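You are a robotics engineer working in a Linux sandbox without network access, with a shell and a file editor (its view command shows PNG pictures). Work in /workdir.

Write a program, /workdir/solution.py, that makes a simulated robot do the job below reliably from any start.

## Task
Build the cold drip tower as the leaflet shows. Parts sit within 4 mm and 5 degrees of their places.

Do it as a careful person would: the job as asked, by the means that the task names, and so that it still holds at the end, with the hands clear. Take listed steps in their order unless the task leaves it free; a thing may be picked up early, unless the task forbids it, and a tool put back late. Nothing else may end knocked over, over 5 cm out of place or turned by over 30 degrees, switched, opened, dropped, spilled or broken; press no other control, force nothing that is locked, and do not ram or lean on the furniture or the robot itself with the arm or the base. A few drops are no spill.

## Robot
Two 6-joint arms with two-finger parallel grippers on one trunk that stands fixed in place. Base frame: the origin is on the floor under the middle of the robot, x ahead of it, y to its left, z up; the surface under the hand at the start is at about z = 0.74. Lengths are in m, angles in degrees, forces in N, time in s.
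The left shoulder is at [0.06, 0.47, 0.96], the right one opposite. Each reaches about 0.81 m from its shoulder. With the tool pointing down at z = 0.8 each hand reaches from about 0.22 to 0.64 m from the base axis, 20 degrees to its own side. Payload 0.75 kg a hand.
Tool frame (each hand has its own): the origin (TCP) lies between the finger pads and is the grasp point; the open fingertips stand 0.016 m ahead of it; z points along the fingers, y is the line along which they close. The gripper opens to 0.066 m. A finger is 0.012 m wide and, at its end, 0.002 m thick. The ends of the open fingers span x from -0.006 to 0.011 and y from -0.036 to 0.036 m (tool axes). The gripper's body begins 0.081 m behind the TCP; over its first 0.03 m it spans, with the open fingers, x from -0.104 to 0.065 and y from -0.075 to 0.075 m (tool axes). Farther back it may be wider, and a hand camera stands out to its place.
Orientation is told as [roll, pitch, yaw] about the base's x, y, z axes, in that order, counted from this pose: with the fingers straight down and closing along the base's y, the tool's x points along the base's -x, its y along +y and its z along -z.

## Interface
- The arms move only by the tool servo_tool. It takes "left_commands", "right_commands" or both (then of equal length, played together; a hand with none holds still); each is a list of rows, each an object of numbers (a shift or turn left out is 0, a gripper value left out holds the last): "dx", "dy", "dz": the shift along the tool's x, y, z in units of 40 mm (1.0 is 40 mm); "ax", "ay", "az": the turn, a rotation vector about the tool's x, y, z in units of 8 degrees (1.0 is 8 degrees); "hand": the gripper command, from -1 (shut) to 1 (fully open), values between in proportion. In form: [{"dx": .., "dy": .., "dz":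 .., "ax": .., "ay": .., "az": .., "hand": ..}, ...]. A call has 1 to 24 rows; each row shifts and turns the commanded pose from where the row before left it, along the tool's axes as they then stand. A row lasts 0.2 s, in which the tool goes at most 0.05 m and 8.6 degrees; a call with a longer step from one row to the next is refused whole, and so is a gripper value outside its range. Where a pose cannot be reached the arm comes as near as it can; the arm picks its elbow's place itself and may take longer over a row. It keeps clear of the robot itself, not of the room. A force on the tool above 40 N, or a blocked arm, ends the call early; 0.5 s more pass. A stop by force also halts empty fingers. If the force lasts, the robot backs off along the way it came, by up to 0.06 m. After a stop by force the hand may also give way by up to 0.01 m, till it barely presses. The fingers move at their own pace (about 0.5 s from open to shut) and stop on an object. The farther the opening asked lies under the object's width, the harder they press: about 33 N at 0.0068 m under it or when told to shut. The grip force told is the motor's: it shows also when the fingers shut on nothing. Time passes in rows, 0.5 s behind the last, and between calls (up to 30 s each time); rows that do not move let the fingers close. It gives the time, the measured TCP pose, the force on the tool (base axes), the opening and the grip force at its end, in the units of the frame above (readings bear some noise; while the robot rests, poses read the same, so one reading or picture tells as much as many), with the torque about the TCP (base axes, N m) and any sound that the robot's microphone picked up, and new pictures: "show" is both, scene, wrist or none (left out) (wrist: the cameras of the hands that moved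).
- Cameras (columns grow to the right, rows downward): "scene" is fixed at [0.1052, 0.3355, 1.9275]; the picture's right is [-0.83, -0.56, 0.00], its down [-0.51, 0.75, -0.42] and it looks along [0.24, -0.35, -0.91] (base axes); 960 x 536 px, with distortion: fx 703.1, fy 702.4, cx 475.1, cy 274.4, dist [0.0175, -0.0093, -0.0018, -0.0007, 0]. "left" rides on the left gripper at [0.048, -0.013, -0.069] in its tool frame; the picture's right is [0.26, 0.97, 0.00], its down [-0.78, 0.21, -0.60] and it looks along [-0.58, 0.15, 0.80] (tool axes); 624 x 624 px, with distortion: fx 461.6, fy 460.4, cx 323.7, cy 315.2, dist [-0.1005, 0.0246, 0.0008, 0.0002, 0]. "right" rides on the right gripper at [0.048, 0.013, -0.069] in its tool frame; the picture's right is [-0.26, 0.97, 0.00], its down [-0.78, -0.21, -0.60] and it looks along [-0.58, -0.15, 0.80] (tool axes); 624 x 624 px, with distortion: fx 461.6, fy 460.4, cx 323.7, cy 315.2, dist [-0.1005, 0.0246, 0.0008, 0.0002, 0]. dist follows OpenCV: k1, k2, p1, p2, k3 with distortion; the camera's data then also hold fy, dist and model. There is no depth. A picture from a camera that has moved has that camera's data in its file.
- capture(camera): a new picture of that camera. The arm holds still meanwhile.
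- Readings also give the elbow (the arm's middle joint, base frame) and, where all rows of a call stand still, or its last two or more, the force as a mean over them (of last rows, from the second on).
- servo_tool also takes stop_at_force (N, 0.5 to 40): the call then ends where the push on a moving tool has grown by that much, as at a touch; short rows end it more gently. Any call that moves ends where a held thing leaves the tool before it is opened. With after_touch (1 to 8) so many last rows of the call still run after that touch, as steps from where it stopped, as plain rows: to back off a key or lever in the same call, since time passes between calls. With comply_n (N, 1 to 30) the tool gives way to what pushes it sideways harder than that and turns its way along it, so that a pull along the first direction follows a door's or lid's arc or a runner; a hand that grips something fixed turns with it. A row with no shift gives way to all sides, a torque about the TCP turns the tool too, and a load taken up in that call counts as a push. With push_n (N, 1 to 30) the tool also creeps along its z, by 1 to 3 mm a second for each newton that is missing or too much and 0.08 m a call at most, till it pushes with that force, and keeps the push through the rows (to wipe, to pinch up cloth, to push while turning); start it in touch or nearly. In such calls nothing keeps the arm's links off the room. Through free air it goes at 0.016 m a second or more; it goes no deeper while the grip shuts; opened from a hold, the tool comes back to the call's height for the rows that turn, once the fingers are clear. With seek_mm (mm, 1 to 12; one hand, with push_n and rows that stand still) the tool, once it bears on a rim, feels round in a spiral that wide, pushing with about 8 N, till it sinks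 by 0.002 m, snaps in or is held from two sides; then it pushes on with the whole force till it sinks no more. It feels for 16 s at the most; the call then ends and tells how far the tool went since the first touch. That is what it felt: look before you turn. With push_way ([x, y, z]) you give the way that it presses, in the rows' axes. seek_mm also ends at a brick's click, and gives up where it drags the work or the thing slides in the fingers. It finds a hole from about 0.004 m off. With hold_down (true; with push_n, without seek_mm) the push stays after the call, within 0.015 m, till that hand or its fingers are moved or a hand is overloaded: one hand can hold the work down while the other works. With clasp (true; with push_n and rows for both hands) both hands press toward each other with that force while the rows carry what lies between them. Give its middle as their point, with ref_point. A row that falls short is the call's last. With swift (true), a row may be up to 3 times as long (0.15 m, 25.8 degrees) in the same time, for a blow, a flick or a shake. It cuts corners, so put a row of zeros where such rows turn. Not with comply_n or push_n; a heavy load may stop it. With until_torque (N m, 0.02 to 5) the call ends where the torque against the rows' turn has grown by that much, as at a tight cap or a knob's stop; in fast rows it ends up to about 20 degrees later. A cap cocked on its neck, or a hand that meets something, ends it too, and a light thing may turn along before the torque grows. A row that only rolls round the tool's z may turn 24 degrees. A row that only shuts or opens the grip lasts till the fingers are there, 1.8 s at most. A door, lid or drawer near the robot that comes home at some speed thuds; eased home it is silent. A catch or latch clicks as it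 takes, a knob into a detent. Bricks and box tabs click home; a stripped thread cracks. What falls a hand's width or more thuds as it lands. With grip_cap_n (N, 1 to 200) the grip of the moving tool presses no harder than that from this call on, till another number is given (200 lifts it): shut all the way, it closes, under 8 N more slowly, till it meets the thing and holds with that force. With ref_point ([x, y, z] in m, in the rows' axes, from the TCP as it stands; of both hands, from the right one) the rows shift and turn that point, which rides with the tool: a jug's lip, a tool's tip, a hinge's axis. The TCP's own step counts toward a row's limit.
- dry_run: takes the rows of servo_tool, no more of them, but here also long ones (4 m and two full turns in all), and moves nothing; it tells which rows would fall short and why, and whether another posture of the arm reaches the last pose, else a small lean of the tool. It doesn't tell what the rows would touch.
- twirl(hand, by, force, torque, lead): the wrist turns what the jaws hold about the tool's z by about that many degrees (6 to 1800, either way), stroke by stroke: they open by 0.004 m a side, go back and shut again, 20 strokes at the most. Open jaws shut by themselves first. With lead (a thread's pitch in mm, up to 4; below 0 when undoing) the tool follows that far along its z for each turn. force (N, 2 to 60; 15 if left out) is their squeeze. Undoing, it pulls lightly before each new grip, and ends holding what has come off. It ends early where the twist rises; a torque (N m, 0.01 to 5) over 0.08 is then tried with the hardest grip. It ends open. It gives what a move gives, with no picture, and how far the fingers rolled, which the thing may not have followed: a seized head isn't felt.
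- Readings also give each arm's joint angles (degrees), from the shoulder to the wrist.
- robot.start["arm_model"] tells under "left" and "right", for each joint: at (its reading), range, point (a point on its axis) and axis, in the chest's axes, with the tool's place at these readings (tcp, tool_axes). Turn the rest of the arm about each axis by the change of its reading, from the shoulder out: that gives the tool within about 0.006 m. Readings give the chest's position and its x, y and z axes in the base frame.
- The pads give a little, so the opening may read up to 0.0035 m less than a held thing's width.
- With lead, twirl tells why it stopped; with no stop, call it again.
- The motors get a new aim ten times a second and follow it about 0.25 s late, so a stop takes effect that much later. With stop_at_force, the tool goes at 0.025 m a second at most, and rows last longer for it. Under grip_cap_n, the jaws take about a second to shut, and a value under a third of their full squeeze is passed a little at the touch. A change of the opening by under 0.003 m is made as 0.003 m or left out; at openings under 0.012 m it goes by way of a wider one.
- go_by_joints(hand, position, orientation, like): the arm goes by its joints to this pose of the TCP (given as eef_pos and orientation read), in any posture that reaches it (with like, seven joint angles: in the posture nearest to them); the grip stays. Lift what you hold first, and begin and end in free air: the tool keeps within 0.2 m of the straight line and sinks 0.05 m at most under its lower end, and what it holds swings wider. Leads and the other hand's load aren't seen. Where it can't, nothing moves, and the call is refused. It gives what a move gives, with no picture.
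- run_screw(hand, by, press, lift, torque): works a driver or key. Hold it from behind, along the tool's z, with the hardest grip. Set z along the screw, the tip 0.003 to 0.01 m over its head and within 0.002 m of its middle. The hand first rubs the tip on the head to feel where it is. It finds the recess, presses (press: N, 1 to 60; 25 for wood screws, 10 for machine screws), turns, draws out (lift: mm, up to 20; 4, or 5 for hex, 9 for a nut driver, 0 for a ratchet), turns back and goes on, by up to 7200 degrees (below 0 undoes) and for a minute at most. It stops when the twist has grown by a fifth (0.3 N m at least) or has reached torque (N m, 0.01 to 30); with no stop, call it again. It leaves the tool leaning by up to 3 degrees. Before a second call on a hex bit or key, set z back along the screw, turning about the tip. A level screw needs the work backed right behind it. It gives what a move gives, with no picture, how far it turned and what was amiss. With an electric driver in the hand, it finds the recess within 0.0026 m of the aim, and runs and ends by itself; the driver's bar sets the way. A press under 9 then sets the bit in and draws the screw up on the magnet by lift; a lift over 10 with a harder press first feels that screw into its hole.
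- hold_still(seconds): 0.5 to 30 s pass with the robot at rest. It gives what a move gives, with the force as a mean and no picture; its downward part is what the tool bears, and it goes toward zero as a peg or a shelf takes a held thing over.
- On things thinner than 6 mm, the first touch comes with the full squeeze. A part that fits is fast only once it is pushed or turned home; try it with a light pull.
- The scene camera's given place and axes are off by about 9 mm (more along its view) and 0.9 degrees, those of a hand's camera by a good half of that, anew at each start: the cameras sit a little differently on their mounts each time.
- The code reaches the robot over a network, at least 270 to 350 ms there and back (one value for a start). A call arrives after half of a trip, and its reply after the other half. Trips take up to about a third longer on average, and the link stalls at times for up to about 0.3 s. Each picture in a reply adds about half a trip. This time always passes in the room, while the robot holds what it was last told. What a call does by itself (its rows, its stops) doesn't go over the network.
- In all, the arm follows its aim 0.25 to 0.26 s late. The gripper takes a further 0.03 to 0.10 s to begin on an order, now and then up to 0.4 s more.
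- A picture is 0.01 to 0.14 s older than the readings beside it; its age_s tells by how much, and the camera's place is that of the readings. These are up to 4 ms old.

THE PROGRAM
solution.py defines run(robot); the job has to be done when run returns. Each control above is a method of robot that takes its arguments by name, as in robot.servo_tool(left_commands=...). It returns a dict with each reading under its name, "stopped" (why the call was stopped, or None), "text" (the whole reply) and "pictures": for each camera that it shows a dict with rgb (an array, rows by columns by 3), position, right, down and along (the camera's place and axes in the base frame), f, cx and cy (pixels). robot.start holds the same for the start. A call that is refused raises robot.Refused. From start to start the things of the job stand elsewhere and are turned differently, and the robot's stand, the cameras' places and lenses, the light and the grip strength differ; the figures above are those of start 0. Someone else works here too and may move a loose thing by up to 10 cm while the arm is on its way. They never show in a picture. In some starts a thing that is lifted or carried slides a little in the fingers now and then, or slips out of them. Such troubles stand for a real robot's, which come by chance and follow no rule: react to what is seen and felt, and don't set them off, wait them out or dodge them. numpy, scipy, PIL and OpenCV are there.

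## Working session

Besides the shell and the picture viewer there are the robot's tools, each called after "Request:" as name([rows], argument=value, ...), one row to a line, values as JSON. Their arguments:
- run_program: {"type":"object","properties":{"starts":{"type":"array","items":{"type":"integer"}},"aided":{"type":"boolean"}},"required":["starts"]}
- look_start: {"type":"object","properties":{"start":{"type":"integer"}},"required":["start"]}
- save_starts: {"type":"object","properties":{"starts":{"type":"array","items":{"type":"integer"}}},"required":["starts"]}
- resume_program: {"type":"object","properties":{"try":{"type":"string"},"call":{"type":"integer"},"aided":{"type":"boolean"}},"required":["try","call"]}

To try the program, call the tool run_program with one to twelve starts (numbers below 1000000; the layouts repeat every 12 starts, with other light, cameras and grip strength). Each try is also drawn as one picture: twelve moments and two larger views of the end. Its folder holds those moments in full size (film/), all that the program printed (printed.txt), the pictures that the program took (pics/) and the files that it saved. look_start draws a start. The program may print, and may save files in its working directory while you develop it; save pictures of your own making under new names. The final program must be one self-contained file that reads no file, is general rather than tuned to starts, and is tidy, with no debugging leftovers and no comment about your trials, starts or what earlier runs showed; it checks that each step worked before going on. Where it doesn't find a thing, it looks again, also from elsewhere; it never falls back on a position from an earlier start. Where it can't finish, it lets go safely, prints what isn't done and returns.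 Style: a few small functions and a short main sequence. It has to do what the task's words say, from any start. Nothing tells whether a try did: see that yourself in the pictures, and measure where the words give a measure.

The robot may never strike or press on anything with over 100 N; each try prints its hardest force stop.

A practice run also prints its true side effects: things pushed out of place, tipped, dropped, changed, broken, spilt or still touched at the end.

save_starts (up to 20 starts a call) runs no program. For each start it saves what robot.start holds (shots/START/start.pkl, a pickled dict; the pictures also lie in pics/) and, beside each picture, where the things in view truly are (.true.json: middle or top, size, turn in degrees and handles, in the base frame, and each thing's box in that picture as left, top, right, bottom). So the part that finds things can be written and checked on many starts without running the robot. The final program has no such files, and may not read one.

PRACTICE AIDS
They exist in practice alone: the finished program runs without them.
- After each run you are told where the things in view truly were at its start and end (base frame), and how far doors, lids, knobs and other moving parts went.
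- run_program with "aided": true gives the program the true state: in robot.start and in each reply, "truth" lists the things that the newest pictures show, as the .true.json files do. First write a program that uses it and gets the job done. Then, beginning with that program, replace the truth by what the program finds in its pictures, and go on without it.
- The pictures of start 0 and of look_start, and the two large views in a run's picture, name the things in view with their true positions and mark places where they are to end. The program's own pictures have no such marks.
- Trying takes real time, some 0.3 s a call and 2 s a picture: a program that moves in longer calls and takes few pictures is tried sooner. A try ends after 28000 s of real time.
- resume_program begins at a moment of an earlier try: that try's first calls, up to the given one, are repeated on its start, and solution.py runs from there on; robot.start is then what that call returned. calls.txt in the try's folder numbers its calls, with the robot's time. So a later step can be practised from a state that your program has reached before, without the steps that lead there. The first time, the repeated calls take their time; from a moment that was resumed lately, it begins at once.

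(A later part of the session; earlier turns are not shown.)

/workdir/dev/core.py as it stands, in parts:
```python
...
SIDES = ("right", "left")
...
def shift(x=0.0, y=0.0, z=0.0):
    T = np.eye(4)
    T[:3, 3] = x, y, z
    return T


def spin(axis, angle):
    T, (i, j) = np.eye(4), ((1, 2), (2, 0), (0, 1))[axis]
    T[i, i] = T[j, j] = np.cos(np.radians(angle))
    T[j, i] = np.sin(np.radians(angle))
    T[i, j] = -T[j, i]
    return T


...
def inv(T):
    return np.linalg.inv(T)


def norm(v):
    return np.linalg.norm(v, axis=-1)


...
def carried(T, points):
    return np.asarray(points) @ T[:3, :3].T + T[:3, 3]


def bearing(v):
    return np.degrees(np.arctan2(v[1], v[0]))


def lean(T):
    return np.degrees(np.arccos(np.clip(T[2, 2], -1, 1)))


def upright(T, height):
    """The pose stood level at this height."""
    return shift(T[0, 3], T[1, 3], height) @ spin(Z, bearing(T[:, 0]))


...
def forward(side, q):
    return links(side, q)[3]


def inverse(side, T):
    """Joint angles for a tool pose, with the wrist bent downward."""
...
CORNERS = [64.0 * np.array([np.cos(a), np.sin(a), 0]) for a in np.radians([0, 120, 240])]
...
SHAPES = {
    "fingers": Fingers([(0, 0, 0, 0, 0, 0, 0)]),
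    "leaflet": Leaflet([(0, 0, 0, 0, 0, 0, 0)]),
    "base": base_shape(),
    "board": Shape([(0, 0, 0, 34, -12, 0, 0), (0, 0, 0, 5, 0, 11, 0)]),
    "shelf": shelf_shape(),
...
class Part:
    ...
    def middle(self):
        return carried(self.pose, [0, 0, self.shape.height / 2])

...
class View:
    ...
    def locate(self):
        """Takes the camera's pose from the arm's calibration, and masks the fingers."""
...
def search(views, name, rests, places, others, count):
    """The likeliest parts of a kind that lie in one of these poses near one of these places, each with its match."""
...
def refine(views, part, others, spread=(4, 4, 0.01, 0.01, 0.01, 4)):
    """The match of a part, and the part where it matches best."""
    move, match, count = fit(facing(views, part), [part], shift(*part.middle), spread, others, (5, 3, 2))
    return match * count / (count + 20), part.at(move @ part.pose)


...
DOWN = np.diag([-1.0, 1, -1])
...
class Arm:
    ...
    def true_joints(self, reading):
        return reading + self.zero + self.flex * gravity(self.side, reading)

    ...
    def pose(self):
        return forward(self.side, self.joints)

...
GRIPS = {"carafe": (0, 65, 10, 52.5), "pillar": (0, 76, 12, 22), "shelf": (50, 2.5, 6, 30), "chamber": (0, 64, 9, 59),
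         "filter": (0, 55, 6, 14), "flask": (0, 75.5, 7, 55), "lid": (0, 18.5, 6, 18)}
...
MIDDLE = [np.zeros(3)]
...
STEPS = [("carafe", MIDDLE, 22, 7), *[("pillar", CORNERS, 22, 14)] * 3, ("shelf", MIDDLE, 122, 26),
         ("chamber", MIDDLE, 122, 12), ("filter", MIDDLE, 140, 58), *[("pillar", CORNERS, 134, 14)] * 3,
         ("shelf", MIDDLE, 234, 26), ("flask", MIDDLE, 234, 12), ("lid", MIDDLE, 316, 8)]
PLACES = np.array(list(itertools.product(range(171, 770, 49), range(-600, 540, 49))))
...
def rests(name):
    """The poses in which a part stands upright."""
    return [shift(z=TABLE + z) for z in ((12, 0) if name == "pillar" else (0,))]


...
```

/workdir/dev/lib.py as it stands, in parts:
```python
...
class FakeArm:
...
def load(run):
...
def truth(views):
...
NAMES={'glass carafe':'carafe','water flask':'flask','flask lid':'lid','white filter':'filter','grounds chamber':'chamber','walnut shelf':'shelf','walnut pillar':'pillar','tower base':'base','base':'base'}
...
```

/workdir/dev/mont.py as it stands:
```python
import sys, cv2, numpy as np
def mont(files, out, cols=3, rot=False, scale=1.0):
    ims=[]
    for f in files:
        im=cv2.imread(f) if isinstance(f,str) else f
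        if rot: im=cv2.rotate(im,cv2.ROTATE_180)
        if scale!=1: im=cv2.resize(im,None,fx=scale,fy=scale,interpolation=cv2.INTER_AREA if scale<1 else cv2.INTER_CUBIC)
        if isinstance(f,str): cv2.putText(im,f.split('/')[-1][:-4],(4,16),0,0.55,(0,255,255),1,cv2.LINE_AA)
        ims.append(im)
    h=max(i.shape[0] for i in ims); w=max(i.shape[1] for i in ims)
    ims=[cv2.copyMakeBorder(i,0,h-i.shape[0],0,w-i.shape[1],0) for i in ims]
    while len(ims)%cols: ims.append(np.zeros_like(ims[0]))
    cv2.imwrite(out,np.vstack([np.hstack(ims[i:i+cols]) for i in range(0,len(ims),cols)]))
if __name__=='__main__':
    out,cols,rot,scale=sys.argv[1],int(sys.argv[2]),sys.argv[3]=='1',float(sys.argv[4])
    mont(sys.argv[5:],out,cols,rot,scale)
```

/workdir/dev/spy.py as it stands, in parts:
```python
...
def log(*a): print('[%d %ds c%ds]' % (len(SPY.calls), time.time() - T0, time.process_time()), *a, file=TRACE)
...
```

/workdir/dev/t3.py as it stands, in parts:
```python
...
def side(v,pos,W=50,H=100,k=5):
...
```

View /workdir/v/a.png

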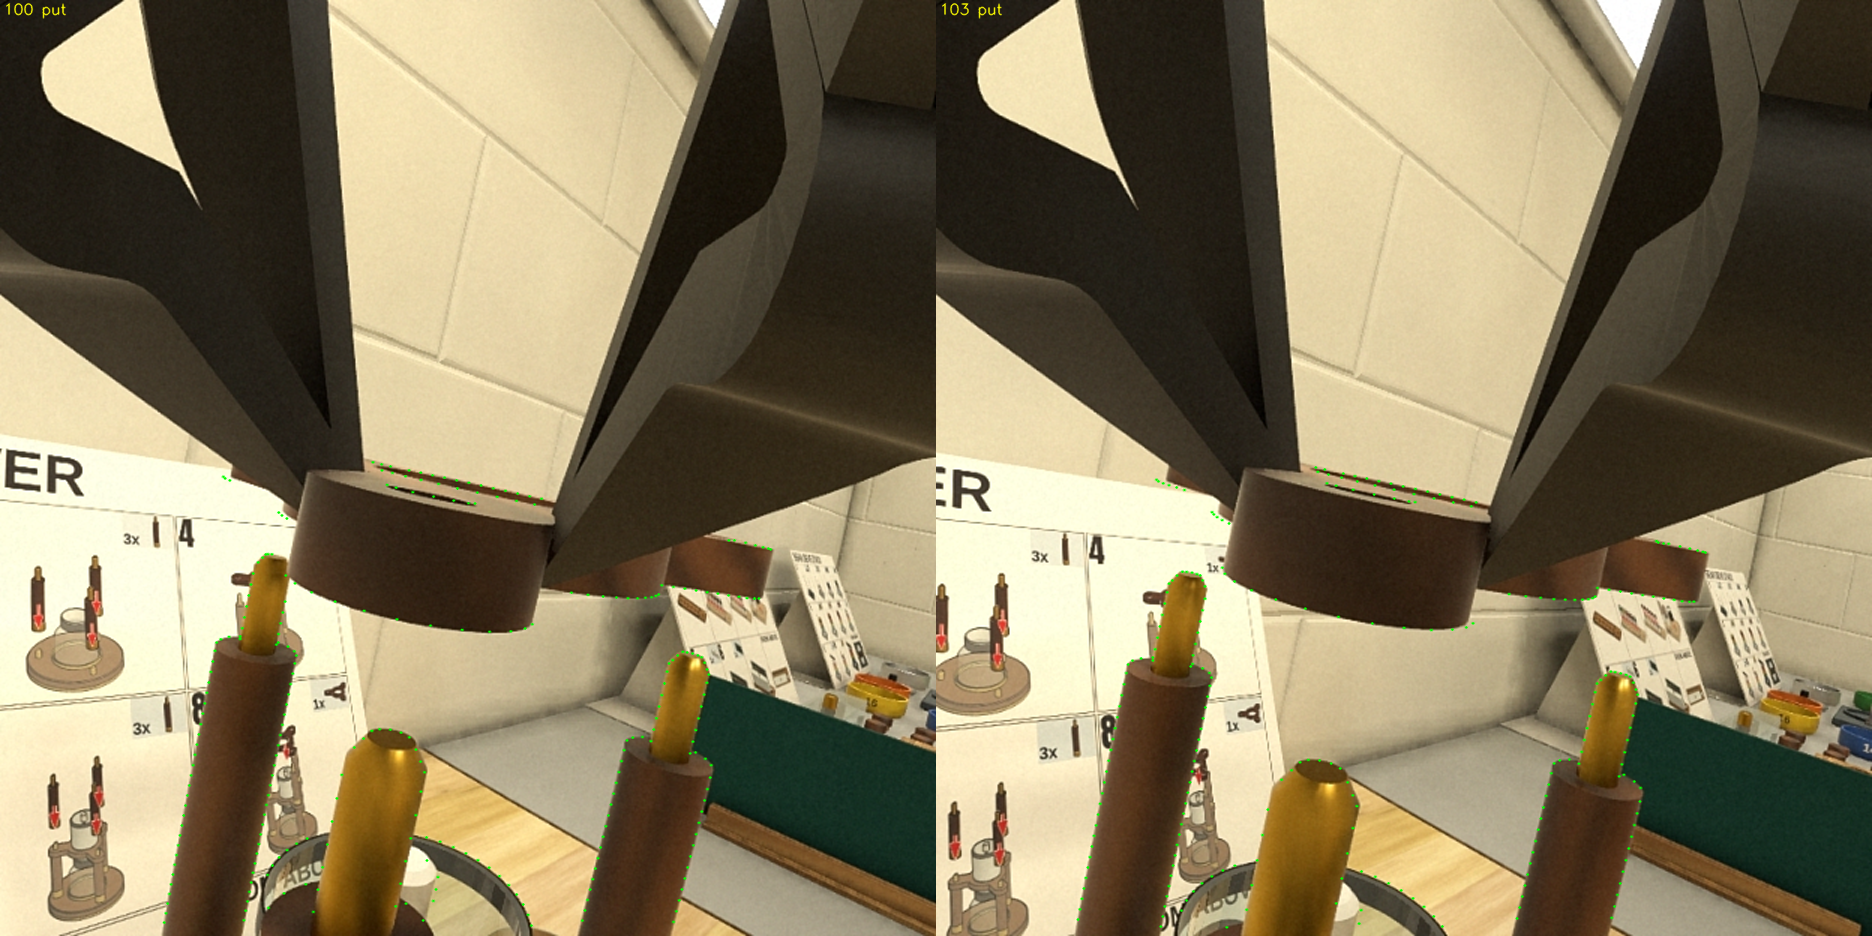

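```bash
cd /workdir/dev; cat > acc.py <<'E'
"""relative error (load - tower) at hover, and final true offsets"""
from lib import *
import os,collections
TN={v:k for k,v in NAMES.items()}; TN['base']='tower base'
def tpose(t):
    c=np.array(t['centre'])*1000
    return shift(*c)@spin(Z,t['yaw']+90)@shift(-16*(t['name']=='walnut shelf'))
R=collections.defaultdict(list); F=collections.defaultdict(list)
for run in sorted(os.path.basename(os.path.dirname(p)) for pre in sys.argv[1:] for p in glob.glob(f'/workdir/runs/{pre}*/log.pkl')):
    V,calls=pickle.load(open(f'/workdir/runs/{run}/log.pkl','rb'))[:2]
    base=None
    for i,d in enumerate(V):
        for t in d['truth'] or []:
            if t['name']=='tower base': base=tpose(t)
        ms=d.get('measures',[])
        if d['tag']=='put' and ms and ms[-1]['who']=='measure_tower' and V[i-1]['tag']=='take':
            L=max(ms[:-1],key=lambda m:m['result'][1]); T=ms[-1]; name=L['parts'][0][0]
            mid=carried(L['result'][0]@L['parts'][0][1],[0,0,SHAPES[name].height/2]); tower=T['result'][0]@T['frame']
            ts=[tpose(t) for t in d['truth'] if t['name']==TN[name] and norm(np.array(t['centre'])*1000-mid)<30]
            if not ts: continue
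            t=min(ts,key=lambda t:norm(t[:3,3]-mid))
            hand=forward(d['side'],FakeArm(d['side'],d['cal']).true_joints(d['reading']))
            e=(mid-tower[:3,3])[:2]-(t[:3,3]-base[:3,3])[:2]; h=bearing(-hand[:,0]); e=spin(Z,-h)[:2,:2]@e
            R[name+str(int(tower[2,3]//100))].append((run[-7:],i,round(180-lean(hand)),*e.round(1),T['result'][2]))
        if d['tag']=='let_go' and ms:
            m=ms[-1]; name=m['parts'][0][0]; p=m['parts'][0][1]
            if p[2,3]<755: continue
            mid=carried(p,[0,0,SHAPES[name].height/2])
            ts=[tpose(t) for t in d['truth'] if t['name']==TN[name] and norm(np.array(t['centre'])*1000-mid)<30]
            if not ts: continue
            t=min(ts,key=lambda t:norm(t[:3,3]-mid))
            seats=[carried(base,c) for c in (CORNERS if name=='pillar' else MIDDLE)]
            e=min(((t[:3,3]-s)[:2] for s in seats),key=norm)
            hand=forward(d['side'],FakeArm(d['side'],d['cal']).true_joints(d['reading']))
            F[name+str(int(p[2,3]//100))].append(spin(Z,-bearing(-hand[:,0]))[:2,:2]@e)
for k,L in R.items():
    E=np.array([l[3:5] for l in L]); print('HOVER',k,len(L),'mean',E.mean(0),'sd',E.std(0),'worst',[tuple(map(str,l)) for l in sorted(L,key=lambda l:-norm(l[3:5]))[:3]])
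for k,L in F.items():
    E=np.array(L); print('FINAL',k,len(L),'mean',E.mean(0),'sd',E.std(0),'max',np.sort(norm(E))[-3:])
E
python3 acc.py 010 011; cd ..; grep -B12 "TROUBLE the left arm can't" runs/011_start16/trace.txt | cut -c1-160; grep -B6 "TROUBLE the carafe does not" runs/011_start18/trace.txt | cut -c1-160
```

```text
HOVER carafe7 14 mean [-0.99  0.15] sd [0.48 0.55] worst [('start20', '21', '31', '-1.7', '0.2', '125'), ('start14', '35', '10', '-1.6', '0.5', '130'), ('_start1', '20', '1', '-1.1', '1.1', '137')]
HOVER pillar7 39 mean [-1.   -0.24] sd [0.76 0.82] worst [('_start1', '25', '30', '-2.1', '-1.7', '71'), ('start15', '34', '30', '-2.4', '-0.9', '24'), ('start11', '30', '40', '-2.3', '-1.1', '0')]
HOVER shelf8 13 mean [-0.45  0.15] sd [0.44 0.56] worst [('start11', '46', '10', '-1.2', '0.9', '230'), ('start12', '51', '20', '-1.2', '-0.1', '222'), ('start16', '78', '21', '0.4', '-0.9', '317')]
HOVER chamber8 11 mean [-0.65  0.03] sd [0.48 0.64] worst [('start12', '57', '20', '-1.3', '-0.8', '66'), ('start13', '51', '19', '-0.9', '0.9', '132'), ('start17', '57', '10', '-1.2', '-0.1', '151')]
HOVER filter8 11 mean [-0.89  0.07] sd [0.49 0.74] worst [('start12', '63', '21', '-1.6', '-1.4', '18'), ('start16', '90', '30', '-1.5', '0.1', '19'), ('start13', '57', '10', '-0.8', '1.2', '251')]
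HOVER pillar8 33 mean [-0.96 -0.  ] sd [1.71 1.49] worst [('start16', '182', '30', '6.7', '2.3', '171'), ('start16', '162', '20', '-2.0', '5.9', '394'), ('_start6', '55', '47', '-3.6', '1.2', '0')]
HOVER shelf9 8 mean [-0.78 -0.2 ] sd [0.74 0.78] worst [('start12', '100', '55', '-2.0', '0.6', '203'), ('start12', '137', '20', '-1.7', '-1.0', '260'), ('start17', '103', '46', '0.1', '-1.5', '199')]
HOVER flask9 7 mean [-1.24  0.61] sd [0.58 0.66] worst [('start17', '121', '20', '-1.9', '0.9', '51'), ('start12', '144', '30', '-2.0', '0.1', '3'), ('start13', '87', '20', '-1.2', '1.4', '119')]
HOVER lid10 7 mean [-1.19  0.51] sd [0.75 0.61] worst [('start14', '127', '20', '-2.5', '0.1', '36'), ('start17', '127', '30', '-1.8', '0.1', '55'), ('start12', '150', '30', '-1.5', '-0.4', '45')]
FINAL carafe7 9 mean [ 0.46 -0.15] sd [0.47 0.46] max [1.   1.   1.41]
FINAL pillar7 27 mean [0.18 0.09] sd [0.39 0.42] max [0.91 1.05 1.34]
FINAL shelf8 9 mean [0.64 0.17] sd [0.56 0.58] max [1.31 1.31 1.39]
FINAL chamber8 7 mean [0.8  0.28] sd [0.79 0.9 ] max [1.41 2.   2.24]
FINAL filter8 7 mean [ 2.3  -0.81] sd [0.73 0.48] max [2.24 3.61 3.61]
FINAL pillar8 20 mean [0.59 0.36] sd [0.44 0.5 ] max [1.44 1.51 1.57]
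FINAL shelf9 6 mean [0.71 0.21] sd [0.29 0.56] max [1.04 1.08 1.31]
FINAL flask9 6 mean [ 1.61 -0.45] sd [0.41 0.62] max [2.   2.24 2.24]
FINAL lid10 6 mean [ 1.75 -0.52] sd [0.88 0.63] max [2.   2.83 3.16]
[105 758s c102s]   view 35 measure_tower base [-0.  -0.2  1.   0.   0.   0.1] match 0.69 n 105
[110 775s c103s]   view 36 measure_load carafe [ 0.1  0.  -0.3 -0.2  0.6  0.1] match 0.60 n 90
[110 775s c103s]   view 36 measure_tower base [ 0.1  0.3  0.9  0.   0.  -0.1] match 0.76 n 122
[110 775s c103s]   lowered True [-1.4  0.6  1.3  0.2  0.8  0.2] F [3.1, 2.4, 5.5]
[114 787s c103s]   view 37 measure_part carafe [-2.5 -0.1  1.1 -0.1  1.8 -0. ] match 0.64 n 111
[114 793s c109s] PLAN left tilt 38 pillar [568. 239. 752.] hd 15 -> pillar [583. -22. 762.] hd -40 final
[120 821s c110s]   view 38 measure_part pillar [ 2.2  0.2 -0.5 -0.2  0.  -0. ] match 0.90 n 93
[121 824s c110s]     settled 1.9
[122 827s c110s]   view 39 measure_part pillar [-0.9 -0.5  0.8 -0.1  0.   0. ] match 0.91 n 89
[127 836s c110s]     settled 1.8
[128 838s c110s]     grip 20.5 force 33.5
[131 850s c111s]   view 40 measure_load pillar [ 0.7  0.1 -1.   0.3 -1.1 -0.3] match 0.95 n 74
[132 855s c111s] TROUBLE the left arm can't reach there
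[59 502s c82s]   view 21 measure_load carafe [-0.1  0.  -0.   0.1  0.6 -0. ] match 0.53 n 103
[59 502s c82s]   view 21 measure_tower base [-0.4 -0.8  0.6 -0.   0.   0.2] match 0.68 n 133
[62 516s c82s]   view 22 measure_load carafe [ 0.2  0.1 -0.6 -0.5  1.4  0.1] match 0.57 n 99
[62 516s c82s]   view 22 measure_tower base [-0.1 -0.   0.7 -0.   0.  -0. ] match 0.69 n 150
[62 516s c82s]   lowered True [-1.7  0.5  2.3  0.5  1.4 -0.1] F [1.5, 0.3, 8.0]
[66 529s c83s]   view 23 measure_part carafe [-5.1  1.1  1.3  0.6  4.  -0. ] match 0.55 n 123
[66 529s c83s] TROUBLE the carafe does not sit right
```

```bash
cd /workdir/dev; sed -e "s/d\['tag'\]=='put' and ms and ms\[-1\]\['who'\]=='measure_tower' and V\[i-1\]\['tag'\]=='take'/d['tag']=='lower' and ms and ms[-1]['who']=='measure_tower'/" acc.py > acc2.py; python3 acc2.py 010 011 | grep HOVER | cut -c1-200; cd ..; cat runs/01[01]*/trace.txt | grep -A0 -E "PLAN|lowered True" | awk '/PLAN/{n=$7; f=$NF} /lowered/{ if (f=="final") print n, $0}' | python3 -c "
import sys,re,collections,numpy as np
np.set_printoptions(precision=2,suppress=True)
D=collections.defaultdict(list)
for l in sys.stdin:
    m=re.search(r'True \[(.*?)\]',l); D[l.split()[0]].append([float(x) for x in m.group(1).split()])
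for k,v in D.items(): v=np.array(v); print(k,len(v),v.mean(0),v.std(0))
"; grep -h "PLAN" runs/011_start16/trace.txt | head -3
```

```text
HOVER carafe7 9 mean [-1.42  0.09] sd [0.57 0.73] worst [('start16', '36', '21', '-2.5', '0.4', '122'), ('start18', '22', '11', '-1.7', '1.7', '150'), ('start14', '36', '11', '-2.0', '0.3', '133')]
HOVER pillar7 27 mean [-1.02 -0.22] sd [0.89 0.79] worst [('start17', '28', '46', '-2.5', '1.5', '51'), ('start13', '28', '30', '-2.7', '-1.0', '80'), ('start16', '73', '40', '-2.2', '-1.4', '83')]
HOVER shelf8 9 mean [-0.38 -0.02] sd [0.47 0.46] worst [('start12', '52', '23', '-1.2', '0.1', '205'), ('start18', '59', '14', '-0.8', '-0.7', '217'), ('start16', '79', '21', '-0.5', '-0.9', '273')]
HOVER chamber8 7 mean [-1.47 -0.04] sd [0.44 1.01] worst [('start12', '58', '21', '-2.0', '-1.8', '117'), ('start13', '52', '20', '-1.6', '1.4', '168'), ('start19', '52', '30', '-1.7', '0.7', '147')]
HOVER filter8 7 mean [-1.44 -0.11] sd [0.53 0.68] worst [('start13', '58', '10', '-2.3', '1.1', '289'), ('start12', '64', '21', '-1.7', '-0.9', '166'), ('start16', '91', '30', '-1.7', '0.1', '203')]
HOVER pillar8 27 mean [-2.79  0.15] sd [2.9  1.89] worst [('start16', '128', '67', '-9.8', '-0.7', '66'), ('start16', '130', '73', '-9.3', '-1.9', '73'), ('start16', '126', '58', '-7.5', '4.6', '119')
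HOVER shelf9 6 mean [-0.7  -0.27] sd [0.66 0.69] worst [('start13', '82', '36', '-0.9', '-1.6', '316'), ('start12', '139', '23', '-1.4', '-0.4', '290'), ('start14', '116', '35', '-1.3', '0.5', '252')]
HOVER flask9 6 mean [-1.72  0.25] sd [0.73 0.78] worst [('start20', '91', '38', '-2.7', '-0.1', '69'), ('start12', '145', '31', '-2.1', '-0.9', '28'), ('start14', '122', '10', '-2.2', '-0.4', '100')]
HOVER lid10 6 mean [-1.43  0.55] sd [0.61 0.53] worst [('start14', '128', '20', '-2.3', '0.5', '43'), ('start17', '128', '30', '-1.8', '0.1', '68'), ('start19', '94', '38', '-1.5', '0.7', '119')]
10 50 [ 0.07 -0.19  0.98  0.03  0.25 -0.02] [1.2  0.65 0.95 0.25 0.54 0.12]
0 5 [-0.74 -0.02  0.6   0.02  0.48  0.02] [0.72 0.45 0.58 0.26 0.55 0.07]
30 30 [ 0.17 -0.18  1.16 -0.04  0.31  0.01] [1.26 0.58 0.78 0.23 0.8  0.17]
20 31 [ 0.37 -0.16  1.1  -0.05  0.05  0.01] [1.18 0.7  0.64 0.14 0.67 0.15]
38 15 [-0.05 -0.1   1.02 -0.06  0.55  0.08] [1.19 0.56 0.42 0.12 0.88 0.13]
46 11 [ 0.52  0.17  0.94  0.13  0.28 -0.04] [2.06 0.39 0.8  0.12 1.1  0.16]
54 1 [-1.5  0.2  1.8 -0.7  1.1 -1.2] [0. 0. 0. 0. 0. 0.]
[45 473s c87s] PLAN right tilt 20 carafe [ 398. -183.  740.] hd 45 -> carafe [520. -28. 762.] hd 50 final
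[76 641s c99s] PLAN right tilt 20 carafe [ 336. -113.  740.] hd 45 -> carafe [520. -28. 762.] hd 50 final
[114 793s c109s] PLAN left tilt 38 pillar [568. 239. 752.] hd 15 -> pillar [583. -22. 762.] hd -40 final
```

```bash
cd /workdir/dev; cat > acc3.py <<'E'
from lib import *
import os,collections
TN={v:k for k,v in NAMES.items()}; TN['base']='tower base'
def tpose(t):
    c=np.array(t['centre'])*1000
    return shift(*c)@spin(Z,t['yaw']+90)@shift(-16*(t['name']=='walnut shelf'))
R=collections.defaultdict(list)
HALF=dict(carafe=42,pillar=63,shelf=6,chamber=38,filter=34,flask=45,lid=15.5)
for run in sorted(os.path.basename(os.path.dirname(p)) for pre in sys.argv[1:] for p in glob.glob(f'/workdir/runs/{pre}*/log.pkl')):
    if run.endswith('16'): continue
    V,calls=pickle.load(open(f'/workdir/runs/{run}/log.pkl','rb'))[:2]
    base=None; cal=None
    for i,d in enumerate(V):
        for t in d['truth'] or []:
            if t['name']=='tower base': base=tpose(t)
        ms=d.get('measures',[])
        if d['tag'] in('put','lower') and ms and ms[-1]['who']=='measure_tower':
            L=max(ms[:-1],key=lambda m:m['result'][1]); T=ms[-1]; name=L['parts'][0][0]
            if cal is None: cal=T['parts'][0][1]@inv(shift(*base[:2,3],740)@spin(Z,bearing(base[:,0])))
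            mid=carried(L['result'][0]@L['parts'][0][1],[0,0,HALF[name]]); tower=T['result'][0]@T['frame']
            ts=[tpose(t) for t in d['truth'] if t['name']==TN[name] and norm(np.array(t['centre'])*1000-mid)<30]
            if not ts or T['result'][2]<50: continue
            t=min(ts,key=lambda t:norm(t[:3,3]-mid))
            hand=forward(d['side'],FakeArm(d['side'],d['cal']).true_joints(d['reading'])); h=spin(Z,-bearing(-hand[:,0]))[:3,:3]
            el=h@(mid-carried(cal,t[:3,3])); et=h@(tower[:3,3]-carried(cal,[*base[:2,3],T['frame'][2,3]]))
            R[d['tag'],name+str(int(tower[2,3]//100))].append(np.r_[el,et,el-et])
for k,L in sorted(R.items()):
    E=np.array(L); print(k,len(L),'load',E.mean(0)[:3],'tower',E.mean(0)[3:6],'rel',E.mean(0)[6:],'sd',E.std(0)[6:])
E
python3 acc3.py 010 011
```

```text
('lower', 'carafe7') 8 load [-1.94 -0.06  0.28] tower [-0.65 -0.11  0.81] rel [-1.29  0.05 -0.53] sd [0.45 0.74 0.17]
('lower', 'chamber8') 6 load [-1.33  0.16  0.87] tower [0.13 0.35 0.51] rel [-1.46 -0.18  0.36] sd [0.48 1.05 0.37]
('lower', 'filter8') 6 load [-0.87  0.19  2.21] tower [0.53 0.35 0.77] rel [-1.4  -0.16  1.44] sd [0.58 0.73 0.6 ]
('lower', 'flask9') 5 load [-1.32  1.21  1.46] tower [0.33 0.71 0.38] rel [-1.64  0.51  1.08] sd [0.78 0.67 0.12]
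('lower', 'lid10') 4 load [-0.31  1.63  0.14] tower [0.88 0.83 0.33] rel [-1.18  0.8  -0.19] sd [0.54 0.45 0.48]
('lower', 'pillar7') 17 load [-1.25 -0.13  0.78] tower [-0.41 -0.07  0.59] rel [-0.84 -0.06  0.19] sd [0.86 0.79 0.62]
('lower', 'pillar8') 11 load [-1.52  0.11  0.86] tower [-0.82  0.32  0.56] rel [-0.7  -0.21  0.3 ] sd [0.75 0.62 0.39]
('lower', 'shelf8') 8 load [-1.1   0.04  0.61] tower [-0.73 -0.04  0.63] rel [-0.38  0.09 -0.01] sd [0.49 0.38 0.28]
('lower', 'shelf9') 6 load [-1.17  0.08  0.29] tower [-0.49  0.34 -0.17] rel [-0.68 -0.25  0.46] sd [0.66 0.67 0.49]
('put', 'carafe7') 15 load [-1.7   0.11  0.31] tower [-0.69 -0.03  0.65] rel [-1.01  0.14 -0.34] sd [0.49 0.54 0.31]
('put', 'chamber8') 10 load [-1.48  0.19  0.43] tower [-0.88  0.15  0.04] rel [-0.6   0.04  0.39] sd [0.49 0.69 0.35]
('put', 'filter8') 8 load [-1.35  0.67  2.21] tower [-0.56  0.4   0.07] rel [-0.8   0.27  2.15] sd [0.37 0.66 0.53]
('put', 'flask9') 6 load [-1.32  1.27  1.46] tower [-0.23  0.56  0.05] rel [-1.08  0.71  1.41] sd [0.53 0.68 0.26]
('put', 'lid10') 4 load [-0.78  1.62  0.43] tower [0.28 0.97 0.3 ] rel [-1.06  0.65  0.13] sd [0.45 0.48 0.23]
('put', 'pillar7') 25 load [-1.5  -0.03  0.62] tower [-0.61 -0.03  0.51] rel [-0.89  0.    0.11] sd [0.78 0.91 0.56]
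('put', 'pillar8') 22 load [-1.46  0.44  0.94] tower [-1.05  0.6   0.54] rel [-0.42 -0.15  0.4 ] sd [0.67 0.58 0.44]
('put', 'shelf8') 12 load [-1.23  0.22  0.66] tower [-0.71 -0.01  0.67] rel [-0.52  0.23 -0.02] sd [0.39 0.49 0.38]
('put', 'shelf9') 17 load [-2.07  0.27  0.28] tower [-0.57  0.21  0.19] rel [-1.5   0.06  0.09] sd [0.94 0.67 0.72]
```

```bash
cd /workdir/dev; cat > surv.py <<'E'
"""overview sets from the logs, with the truth in the calibrated frame"""
from lib import *
import os,time
TN={v:k for k,v in NAMES.items()}; TN['base']='tower base'
HALF=dict(carafe=42,pillar=63,shelf=6,chamber=38,filter=34,flask=45,lid=15.5,base=18)
def tpose(t):
    c=np.array(t['centre'])*1000
    return shift(*c)@spin(Z,t['yaw']+90)@shift(-16*(t['name']=='walnut shelf'),0,-HALF[NAMES[t['name']]])
def sets(run,first_too=True):
    arms,V,calls=load(run)
    k=next(i for i,v in enumerate(V) if v.tag=='take')
    cal={s:next((v.d['cal'] for v in V[k:] if v.d['side']==s),None) for s in SIDES}
    for v in V[:k]:
        if cal[v.d['side']] is not None: v.arm=FakeArm(v.d['side'],cal[v.d['side']]); v.locate()
    m=next(m for v in V for m in v.d['measures'] if m['who']=='measure_tower')
    b=[t for v in V[:k+6] for t in v.truth or [] if t['name']=='tower base'][-1]
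    D=m['parts'][0][1]@inv(shift(*tpose(b)[:2,3],740)@spin(Z,b['yaw']+90))
    out=[];cur=[]
    for v in V+[None]:
        if v is not None and v.tag in('look_at','look_round') and (len(cur)<12 or v.number<k): cur.append(v); continue
        if len(cur)>6:
            P=[(Part(NAMES[n],D@tpose(t)),t['tilt']) for n,L in truth(cur).items() if n in NAMES for c,y,t in L]
            out.append((cur,P))
        cur=[v] if v is not None and v.tag=='look_at' else []
    return out if first_too else out[1:]
if __name__=='__main__':
  for run in sys.argv[1:]:
    for views,P in sets(run)[:int(os.environ.get('N',3))]:
        base=[p for p,_ in P if p.name=='base'][0]
        tower=[p for p,_ in P if norm(p.middle[:2]-base.middle[:2])<80]
        line=[];t0=time.process_time()
        for name in GRIPS:
            F=search(views,name,rests(name),PLACES,tower,2*sum(s[0]==name for s in STEPS)+2)
            F=[refine(views,p,[q for q,_ in P if norm(q.middle-p.middle)>15]) for m,p in F]
            true=[p for p,t in P if p.name==name and p not in tower and t<10]
            tm=[max([m for m,p in F if norm(p.middle-q.middle)<6],default=0) for q in true]
            fm=[(round(m,2),*p.pose[:3,3].astype(int).tolist()) for m,p in F if all(norm(p.middle-q.middle)>25 for q,_ in P)]
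            line.append(f'{name} {np.array(tm)} x{max(fm,default=0)}')
        print(run,views[0].number,'%ds'%(time.process_time()-t0),' | '.join(line),flush=True)
        for v in views: v.maps=None
E
export OMP_NUM_THREADS=1; (python3 surv.py 011_start16 011_start12 011_start14 > /tmp/a.txt 2>&1 &) ; timeout 570 python3 surv.py 011_start15 011_start18 011_start17 > /tmp/b.txt 2>&1; cat /tmp/a.txt /tmp/b.txt
```

```text
011_start16 0 67s carafe [0.75] x(np.float64(0.33), 584, 342, 739) | pillar [0.85 0.78 0.79 0.91 0.88 0.89] x(np.float64(0.4), 665, -613, 751) | shelf [0.88 0.84] x(np.float64(0.18), 513, 19, 740) | chamber [0.62] x(np.float64(0.32), 649, -621, 739) | filter [0.61] x(np.float64(0.3), 693, -35, 740) | flask [0.74] x(np.float64(0.27), 686, -159, 740) | lid [0.76] x(np.float64(0.22), 487, -79, 739)
011_start16 19 43s carafe [0.84] x(np.float64(0.21), 578, 339, 740) | pillar [0.74 0.66 0.59 0.84 0.79 0.81] x(np.float64(0.32), 313, -224, 739) | shelf [0.82 0.84] x(np.float64(0.19), 481, -52, 739) | chamber [0.6] x(np.float64(0.31), 570, 330, 740) | filter [0.63] x(np.float64(0.32), 692, -36, 740) | flask [0.69] x(np.float64(0.31), 569, 332, 740) | lid [0.77] x(np.float64(0.19), 584, -29, 739)
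011_start16 44 43s carafe [] x(np.float64(0.3), 167, -78, 740) | pillar [0.77 0.84 0.9  0.88 0.89 0.92] x(np.float64(0.33), 424, 453, 752) | shelf [0.   0.84] x(np.float64(0.15), 514, 18, 740) | chamber [0.71] x(np.float64(0.38), 602, 475, 740) | filter [0.51] x(np.float64(0.33), 695, -41, 739) | flask [0.66] x(np.float64(0.21), 160, -89, 740) | lid [0.75] x(np.float64(0.26), 589, -22, 739)
011_start12 0 67s carafe [0.78] x(np.float64(0.29), 554, 197, 739) | pillar [0.83 0.75 0.79 0.84 0.79 0.87] x(np.float64(0.57), 214, -492, 740) | shelf [0.89 0.82] x(np.float64(0.27), 603, -121, 740) | chamber [0.79] x(np.float64(0.32), 195, -495, 739) | filter [0.62] x(np.float64(0.31), 673, -124, 739) | flask [0.68] x(np.float64(0.29), 544, -122, 739) | lid [0.76] x(np.float64(0.35), 501, -77, 739)
011_start12 111 55s carafe [] x(np.float64(0.29), 596, -91, 740) | pillar [] x(np.float64(0.58), 209, -512, 739) | shelf [0.86] x(np.float64(0.27), 597, -89, 740) | chamber [] x(np.float64(0.36), 613, -88, 740) | filter [] x(np.float64(0.32), 570, -141, 739) | flask [0.64] x(np.float64(0.25), 607, -74, 740) | lid [0.69] x(np.float64(0.3), 512, -180, 739)
011_start12 123 55s carafe [] x(np.float64(0.19), 664, -94, 739) | pillar [] x(np.float64(0.4), 266, 137, 751) | shelf [0.88] x(np.float64(0.22), 608, -113, 740) | chamber [] x(np.float64(0.26), 613, -124, 740) | filter [] x(np.float64(0.34), 588, -154, 739) | flask [0.72] x(np.float64(0.31), 669, -219, 740) | lid [0.76] x(np.float64(0.29), 564, -66, 739)
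011_start15 0 67s carafe [0.73] x(np.float64(0.3), 554, 293, 739) | pillar [0.66 0.6  0.58 0.74 0.7  0.78] x(np.float64(0.34), 375, -574, 751) | shelf [0.57 0.  ] x(np.float64(0.19), 483, 69, 739) | chamber [0.72] x(np.float64(0.26), 600, 280, 739) | filter [0.5] x(np.float64(0.29), 660, 203, 740) | flask [0.47] x(np.float64(0.3), 651, -125, 739) | lid [0.54] x(np.float64(0.21), 482, -35, 739)
011_start15 52 49s carafe [] x(np.float64(0.19), 478, 68, 739) | pillar [0.53 0.73 0.56] x(np.float64(0.36), 221, -404, 752) | shelf [0] x(np.float64(0.23), 480, 66, 740) | chamber [] x(np.float64(0.17), 540, 61, 739) | filter [0.47] x(np.float64(0.33), 536, 41, 739) | flask [0.47] x(np.float64(0.15), 536, 78, 739) | lid [0.42] x(np.float64(0.23), 459, 63, 740)
011_start15 64 49s carafe [] x(np.float64(0.24), 591, 204, 740) | pillar [0.55 0.7  0.58] x(np.float64(0.3), 223, -142, 739) | shelf [0] x(np.float64(0.14), 576, -590, 739) | chamber [] x(np.float64(0.26), 212, 145, 740) | filter [0.57] x(np.float64(0.33), 656, -3, 740) | flask [0.41] x(np.float64(0.26), 652, -127, 740) | lid [0.53] x(np.float64(0.29), 480, -35, 739)
011_start18 0 73s carafe [0.82] x(np.float64(0.26), 524, 284, 740) | pillar [0.84 0.75 0.74 0.85 0.88 0.92] x(np.float64(0.33), 656, -111, 751) | shelf [0.8  0.81] x(np.float64(0.22), 421, -20, 739) | chamber [0.77] x(np.float64(0.33), 508, 208, 740) | filter [0.56] x(np.float64(0.32), 663, -109, 739) | flask [0.68] x(np.float64(0.31), 658, -227, 740) | lid [0.75] x(np.float64(0.27), 393, -14, 739)
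011_start18 24 46s carafe [] x(np.float64(0.27), 527, 285, 739) | pillar [0.72 0.75 0.69 0.57 0.73 0.82] x(np.float64(0.24), 505, 315, 740) | shelf [0.73 0.75] x(np.float64(0.19), 419, -20, 739) | chamber [0.61] x(np.float64(0.16), 204, -152, 739) | filter [0.47] x(np.float64(0.28), 660, -105, 740) | flask [0.56] x(np.float64(0.28), 673, -205, 739) | lid [0.67] x(np.float64(0.23), 404, -11, 739)
011_start18 63 51s carafe [] x(np.float64(0.23), 452, -55, 740) | pillar [0.77 0.77 0.83] x(np.float64(0.42), 203, -439, 740) | shelf [0.6] x(np.float64(0.23), 411, -24, 739) | chamber [0.75] x(np.float64(0.2), 211, -450, 740) | filter [0.6] x(np.float64(0.21), 401, -2, 740) | flask [0.72] x(np.float64(0.2), 443, -64, 740) | lid [0.72] x(np.float64(0.41), 399, -12, 739)
```

```bash
cd /workdir/dev; cat > desc.py <<'E'
from lib import *
import os,collections
def reading(r,side):
    T=shift(*np.array(r[side+'_eef_pos'])*1000); T[:3,:3]=Rotation.from_euler('xyz',r[side+'_orientation'],degrees=True).as_matrix()@DOWN
    return inverse(side,T)
for run in sys.argv[1:]:
    V,calls=pickle.load(open(f'/workdir/runs/{run}/log.pkl','rb'))[:2]
    for i,d in enumerate(V[:-1]):
        ms=d['measures']
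        if d['tag']=='put' and ms[-1]['who']=='measure_tower':
            L=max(ms[:-1],key=lambda m:m['result'][1]); T=ms[-1]; name=L['parts'][0][0]; side=d['side']; arm=FakeArm(side,d['cal'])
            hand=forward(side,arm.true_joints(d['reading'])); load_=inv(hand)@L['result'][0]@L['parts'][0][1]
            tower=upright(T['result'][0]@T['frame'],T['frame'][2,3]); foot=(hand@load_)[:3,3]
            seat=min((carried(tower,c) for c in (CORNERS if name=='pillar' else MIDDLE)),key=lambda s:norm(s-foot))
            h=spin(Z,-bearing(-hand[:,0]))[:3,:3]; out=[]
            for k in range(d['call'],V[i+1]['call']-1):
                e=h@((forward(side,arm.true_joints(reading(calls[k][2],side)))@load_)[:3,3]-seat); out.append('%.1f,%.1f,%.0f'%tuple(e))
            print(run[-2:],side[0],name[:4],' | '.join(out))
E
python3 desc.py 011_start13 011_start17 011_start19 011_start20
```

```text
13 r cara -2.1,-0.4,8 | -1.8,-0.4,9 | -0.2,-0.6,10 | 0.8,-0.5,10 | -0.6,1.3,11 | -0.5,-1.2,10 | 0.9,0.6,11 | -2.0,-0.6,10 | 0.5,-0.3,10 | -0.1,0.2,1
13 l pill 1.2,0.3,19 | 0.5,0.5,19 | 0.4,0.4,18 | 0.2,-0.2,9 | 0.5,-0.1,1
13 l pill 0.2,0.9,19 | -0.3,-0.1,18 | -0.6,-0.9,8 | 1.0,-0.5,2
13 l pill 1.8,-0.1,19 | 0.8,0.7,17 | -0.7,0.1,18 | 1.3,0.3,19 | 1.2,1.0,18 | 2.5,0.8,19 | -0.2,-0.1,18 | 1.3,-0.5,9 | 3.4,-0.5,2
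13 l shel 0.7,-0.2,28 | -0.1,-0.7,28 | 1.0,-1.6,33 | -0.6,-0.4,29 | 0.5,-1.6,29 | 0.3,-0.4,29 | 1.3,-0.6,23 | 0.4,0.3,1
13 r cham 1.0,0.6,17 | 0.2,-0.5,15 | -0.2,-0.6,7 | 1.4,-0.8,1
13 r filt 0.2,-1.7,62 | -1.8,-1.5,61 | -0.0,-0.8,62 | -0.4,-0.6,64 | -0.4,0.2,60 | -1.3,0.2,64 | -0.2,-0.2,62 | 1.4,-1.1,49 | 3.5,-1.0,2
13 l pill -1.7,-0.1,12 | -2.3,0.2,14 | -0.5,-0.3,17 | 0.4,-0.4,20 | 1.3,1.0,17 | -0.6,1.0,15 | 0.9,0.7,21 | 1.0,-0.2,21 | 0.5,0.2,19 | 0.7,-0.2,7 | 1.1,-0.3,1
13 l pill 0.4,1.1,17 | 0.1,1.1,18 | -0.1,1.0,18 | -0.0,1.0,18 | -0.0,0.8,19 | -0.6,-2.5,19 | -0.3,-0.2,18 | -0.4,-0.1,7 | 1.8,-0.7,1
13 l pill 0.3,-0.1,17 | 0.2,-0.5,8 | 0.4,-0.2,2
13 l shel -0.7,0.9,29 | 0.3,0.8,30 | -0.0,-0.6,30 | 0.7,1.2,21 | 1.2,1.4,2
13 r flas 0.5,-0.9,16 | 0.5,-0.8,15 | 0.4,-0.7,16 | -2.3,-0.6,15 | 0.2,0.0,16 | -0.0,-0.8,6 | 0.0,-0.1,1
13 r lid 0.5,-0.7,13 | 0.6,-0.8,12 | -0.2,0.3,10 | 0.6,0.5,12 | 0.7,-0.2,12 | -0.5,-0.2,12 | 0.6,-0.6,0
17 r cara -0.8,-0.3,11 | -0.3,-0.4,11 | 0.1,-0.8,2
17 r pill -0.7,-0.2,18 | -0.3,-0.1,16 | -0.6,1.5,17 | 0.4,-0.9,17 | -0.3,2.0,18 | 0.3,-0.0,17 | -0.4,0.7,16 | -0.9,0.5,17 | 0.2,1.1,19 | 0.4,0.0,11 | 0.1,0.3,1
17 r pill 0.3,-1.0,19 | 0.6,0.1,18 | -0.0,0.4,8 | -0.7,0.1,0
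17 l pill 0.4,0.4,18 | 2.6,-1.3,10 | 1.5,-2.1,1
17 r shel 0.4,1.0,30 | 0.4,1.0,29 | 0.2,-0.2,32 | 0.6,-0.7,28 | -1.6,0.7,28 | 0.6,-0.3,31 | 1.0,-0.6,31 | -0.6,1.6,29 | -0.1,-0.9,29 | 0.8,-0.3,21 | -0.3,0.1,1
17 r cham 0.9,-0.5,18 | -0.9,-1.2,15 | 0.4,0.6,17 | -0.3,0.0,15 | 0.7,-0.7,8 | 0.9,0.2,1
17 r filt 1.0,-1.1,62 | 1.0,-1.4,62 | 0.8,-0.7,62 | 0.4,0.5,61 | -0.4,-0.4,63 | -0.1,0.9,64 | -1.4,0.2,61 | 1.1,-0.1,64 | 0.5,-0.2,62 | 0.5,-0.9,52 | 2.3,-1.4,2
17 r pill -0.3,-0.4,19 | -0.0,0.2,19 | 0.0,0.0,10 | 0.9,-0.2,2
17 l pill 0.1,1.3,19 | 0.6,0.9,17 | 0.2,0.2,20 | 1.4,0.5,21 | -0.9,-0.4,15 | -0.0,-0.0,17 | 0.7,-0.0,18 | 0.0,-0.0,18 | 1.4,0.2,12 | 0.5,-0.0,30
17 l pill 0.4,-1.4,21 | -0.7,-0.4,19 | -0.5,-0.0,18 | 1.8,-0.3,13 | 1.9,-0.9,34
17 l pill 1.1,0.4,18 | 1.0,0.8,17 | 1.4,1.1,19 | 2.4,-0.6,12 | 2.4,-0.5,32
17 l pill -0.6,0.5,20 | -1.6,0.7,18 | 0.4,0.2,13 | 0.4,-0.4,30
17 l pill 1.4,-0.2,20 | 1.4,-0.5,18 | -1.1,-1.0,17 | 2.9,-1.7,20 | -0.0,-1.7,16 | 1.1,-1.0,24 | 2.8,-1.6,23 | 1.8,-3.0,20 | 0.3,0.6,19 | -0.1,-1.9,7 | 1.0,-2.0,1
17 r pill 1.0,-0.3,20 | 0.7,0.8,18 | -1.0,0.6,17 | 0.0,-0.5,18 | 0.6,0.3,9 | 0.7,0.4,1
17 l shel 1.0,-1.2,32 | 0.7,0.0,32 | 0.1,-0.7,31 | -0.4,-1.2,29 | 0.5,-1.7,30 | 0.2,-0.1,30 | -0.1,-1.2,21 | 0.7,-1.3,0
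17 r flas 0.4,-1.6,16 | -1.1,0.3,17 | 1.7,-0.0,18 | 0.9,-0.6,16 | -0.1,0.2,16 | 0.1,-0.1,6 | 0.2,-0.2,1
17 r lid 0.8,-1.3,11 | -0.1,-1.1,15 | 1.0,-0.3,12 | -0.0,-0.0,9 | -0.2,-0.8,11 | -0.2,-0.6,12 | 0.3,-0.2,1
19 l cara -0.6,0.5,10 | -0.9,0.7,10 | -0.8,0.5,11 | -0.7,0.2,11 | -0.6,-0.0,11 | 1.4,0.4,3
19 l pill 1.2,0.5,19 | 0.8,-1.1,18 | -0.8,0.8,19 | 1.6,0.3,19 | -2.2,-0.2,15 | 1.5,-0.7,19 | 0.9,1.4,19 | -1.5,-0.2,18 | 0.7,-1.6,17 | 0.4,-0.0,9 | 0.7,0.3,2
19 l pill 0.5,1.2,17 | 0.4,3.2,17 | -0.0,2.0,17 | 0.5,1.1,17 | 0.2,-0.1,18 | 0.3,0.6,8 | 2.0,0.4,1
19 l pill 1.1,0.3,17 | 0.5,1.0,17 | 0.1,0.4,17 | 1.2,-0.2,10 | 1.8,-0.3,0
19 l shel -0.3,-0.5,25 | 0.5,-0.9,32 | -0.2,-0.5,31 | 1.3,0.8,21 | 0.7,0.2,1
19 r cham -1.6,0.1,13 | -0.5,1.4,16 | 0.0,-1.5,16 | -0.4,-1.1,16 | -0.0,-1.0,16 | -0.3,-0.7,15 | -0.7,-0.6,15 | 0.6,1.6,19 | -0.4,0.2,14 | -0.6,-0.2,7 | 0.4,-0.1,1
19 r filt -0.2,-1.7,64 | -0.1,-1.6,64 | 0.2,-1.1,60 | -0.2,0.9,62 | 0.6,0.3,63 | -0.3,-0.1,63 | -0.3,0.1,53 | 1.3,-0.8,3
19 l pill -2.1,0.3,16 | -1.2,1.1,17 | -0.5,-0.1,17 | -1.6,0.3,16 | 2.0,-0.6,22 | -0.0,1.7,17 | -1.6,1.2,18 | 0.1,-0.2,16 | -0.3,-0.3,17 | -0.1,0.2,10 | 0.9,0.1,1
19 l pill -0.0,0.0,17 | 0.8,0.7,9 | 1.0,0.8,1
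19 l pill 0.7,2.3,18 | 1.0,1.7,18 | -0.1,2.0,17 | 0.0,0.5,18 | -0.0,1.2,8 | 0.6,-0.1,1
19 l shel 1.8,0.3,32 | 1.0,0.4,32 | -0.2,1.3,30 | -0.1,0.7,30 | -0.4,0.4,30 | 0.6,0.0,19 | 2.0,1.3,1
19 r flas -0.7,-2.1,13 | -0.7,-1.5,12 | -0.7,-0.2,13 | -0.5,0.0,18 | -0.0,-1.1,15 | -0.6,-0.7,13 | 1.0,-0.1,20 | -0.7,0.3,13 | -0.5,-0.1,14 | -0.6,1.2,5 | 0.1,0.9,1
19 r lid -1.3,0.2,14 | -0.7,-0.9,14 | 1.3,0.4,12 | -0.1,-0.9,13 | -1.4,0.6,16 | 0.1,-0.9,11 | -0.5,0.3,13 | 0.8,0.5,15 | -0.3,0.4,9 | -0.4,0.3,1
20 r cara -1.1,-0.4,7 | -2.0,-0.7,6 | -1.2,-0.7,9 | 0.2,-0.4,9 | -2.1,-1.4,9 | -1.7,-0.3,10 | 0.0,0.1,11 | 1.4,-1.0,4 | 1.8,-0.7,27
20 r cara 1.3,-0.3,12 | -1.6,-0.6,10 | 1.2,-0.3,13 | 0.7,-0.2,11 | 1.0,1.2,13 | -0.7,-0.0,11 | 0.2,-0.1,11 | 0.9,0.3,2
20 l pill -1.0,0.4,17 | -0.7,-0.3,19 | -0.7,-0.3,20 | -2.1,0.0,14 | -2.9,-0.9,14 | -1.1,0.0,14 | -1.1,0.3,17 | -1.1,-0.1,17 | 1.3,-0.1,19 | 1.7,0.4,11 | 3.0,0.3,1
20 l pill -3.9,0.1,16 | -4.1,0.2,15 | -3.5,0.2,16 | -2.6,0.2,17 | -0.2,1.6,19 | 0.8,0.1,19 | -1.1,0.5,16 | -0.8,0.6,15 | 0.7,0.8,20 | 1.4,-0.0,9 | 2.3,-0.4,2
20 l pill -0.8,0.4,15 | 0.1,0.7,19 | 2.2,0.9,19 | -2.2,1.3,17 | -0.7,1.5,17 | -0.2,-0.9,17 | 0.7,-0.8,18 | 0.1,2.3,18 | -0.7,-0.7,18 | 2.1,0.0,9 | 2.2,0.2,1
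20 l shel -0.9,0.8,30 | -0.5,0.3,26 | 1.1,-1.9,32 | 1.7,-1.1,32 | 0.2,-1.3,30 | 0.1,-0.4,28 | 0.1,-0.3,30 | -0.0,0.4,20 | 0.5,0.4,1
20 r cham -2.7,0.4,11 | -0.0,0.0,14 | 0.5,-0.3,17 | 1.0,-0.6,17 | 0.8,-0.0,16 | -0.5,-1.4,13 | 1.4,0.3,20 | -1.3,-1.5,13 | -1.3,0.3,13 | 0.2,0.9,8 | 0.0,0.8,0
20 l filt -0.5,-2.9,62 | -1.2,-1.4,60 | -1.1,-0.8,60 | 0.5,-0.1,62 | -1.4,-0.7,48 | 3.7,-0.7,3
20 l pill 2.2,0.7,21 | -1.0,1.1,18 | 0.8,0.5,18 | -0.3,0.8,15 | -0.4,0.2,16 | -0.5,0.2,16 | -0.1,0.1,17 | 1.3,0.2,13 | 0.5,-0.2,35
20 l pill 0.8,0.8,18 | 0.0,0.3,18 | 1.6,-1.8,10 | 0.9,-0.6,1
20 l pill 1.7,-0.6,20 | 2.2,1.2,20 | -0.2,0.2,16 | 0.2,0.1,17 | 5.9,0.4,15 | 6.3,0.2,33
20 l pill 1.8,0.0,18 | 1.7,0.1,18 | 0.7,0.3,18 | 0.2,0.9,18 | 0.0,0.2,17 | -0.2,-0.1,21 | 1.2,1.0,19 | -0.2,0.8,19 | -0.2,0.1,15 | 0.3,-0.5,9 | 2.6,0.0,1
20 l pill 0.8,2.4,18 | 0.3,3.0,18 | 0.4,2.0,18 | 0.5,0.2,19 | 0.7,-1.7,19 | -0.4,0.1,18 | 0.4,1.0,8 | 2.0,0.7,2
20 l shel -0.3,0.6,32 | -0.2,0.1,32 | 0.0,0.4,32 | 0.1,0.5,32 | -1.0,-0.7,28 | 0.7,0.7,36 | -1.0,-0.6,26 | 1.4,1.2,31 | -1.7,-1.0,30 | 0.1,-0.4,19 | 0.6,-0.1,1
20 l flas -0.6,0.5,10 | -1.3,1.2,10 | -1.4,1.1,12 | -0.9,0.2,15 | -0.5,0.2,15 | -0.5,0.3,14 | -0.4,0.1,17 | 1.3,-0.3,16 | -0.2,0.6,15 | -0.1,0.6,5 | 1.1,-0.1,2
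20 r lid -1.3,0.7,13 | -0.8,-0.7,12 | -0.7,-1.5,11 | 0.4,0.3,13 | -0.6,0.4,13 | 0.9,0.4,10 | 0.3,-0.3,17 | 0.4,1.9,10 | 0.2,0.3,9 | 1.0,0.1,2
```

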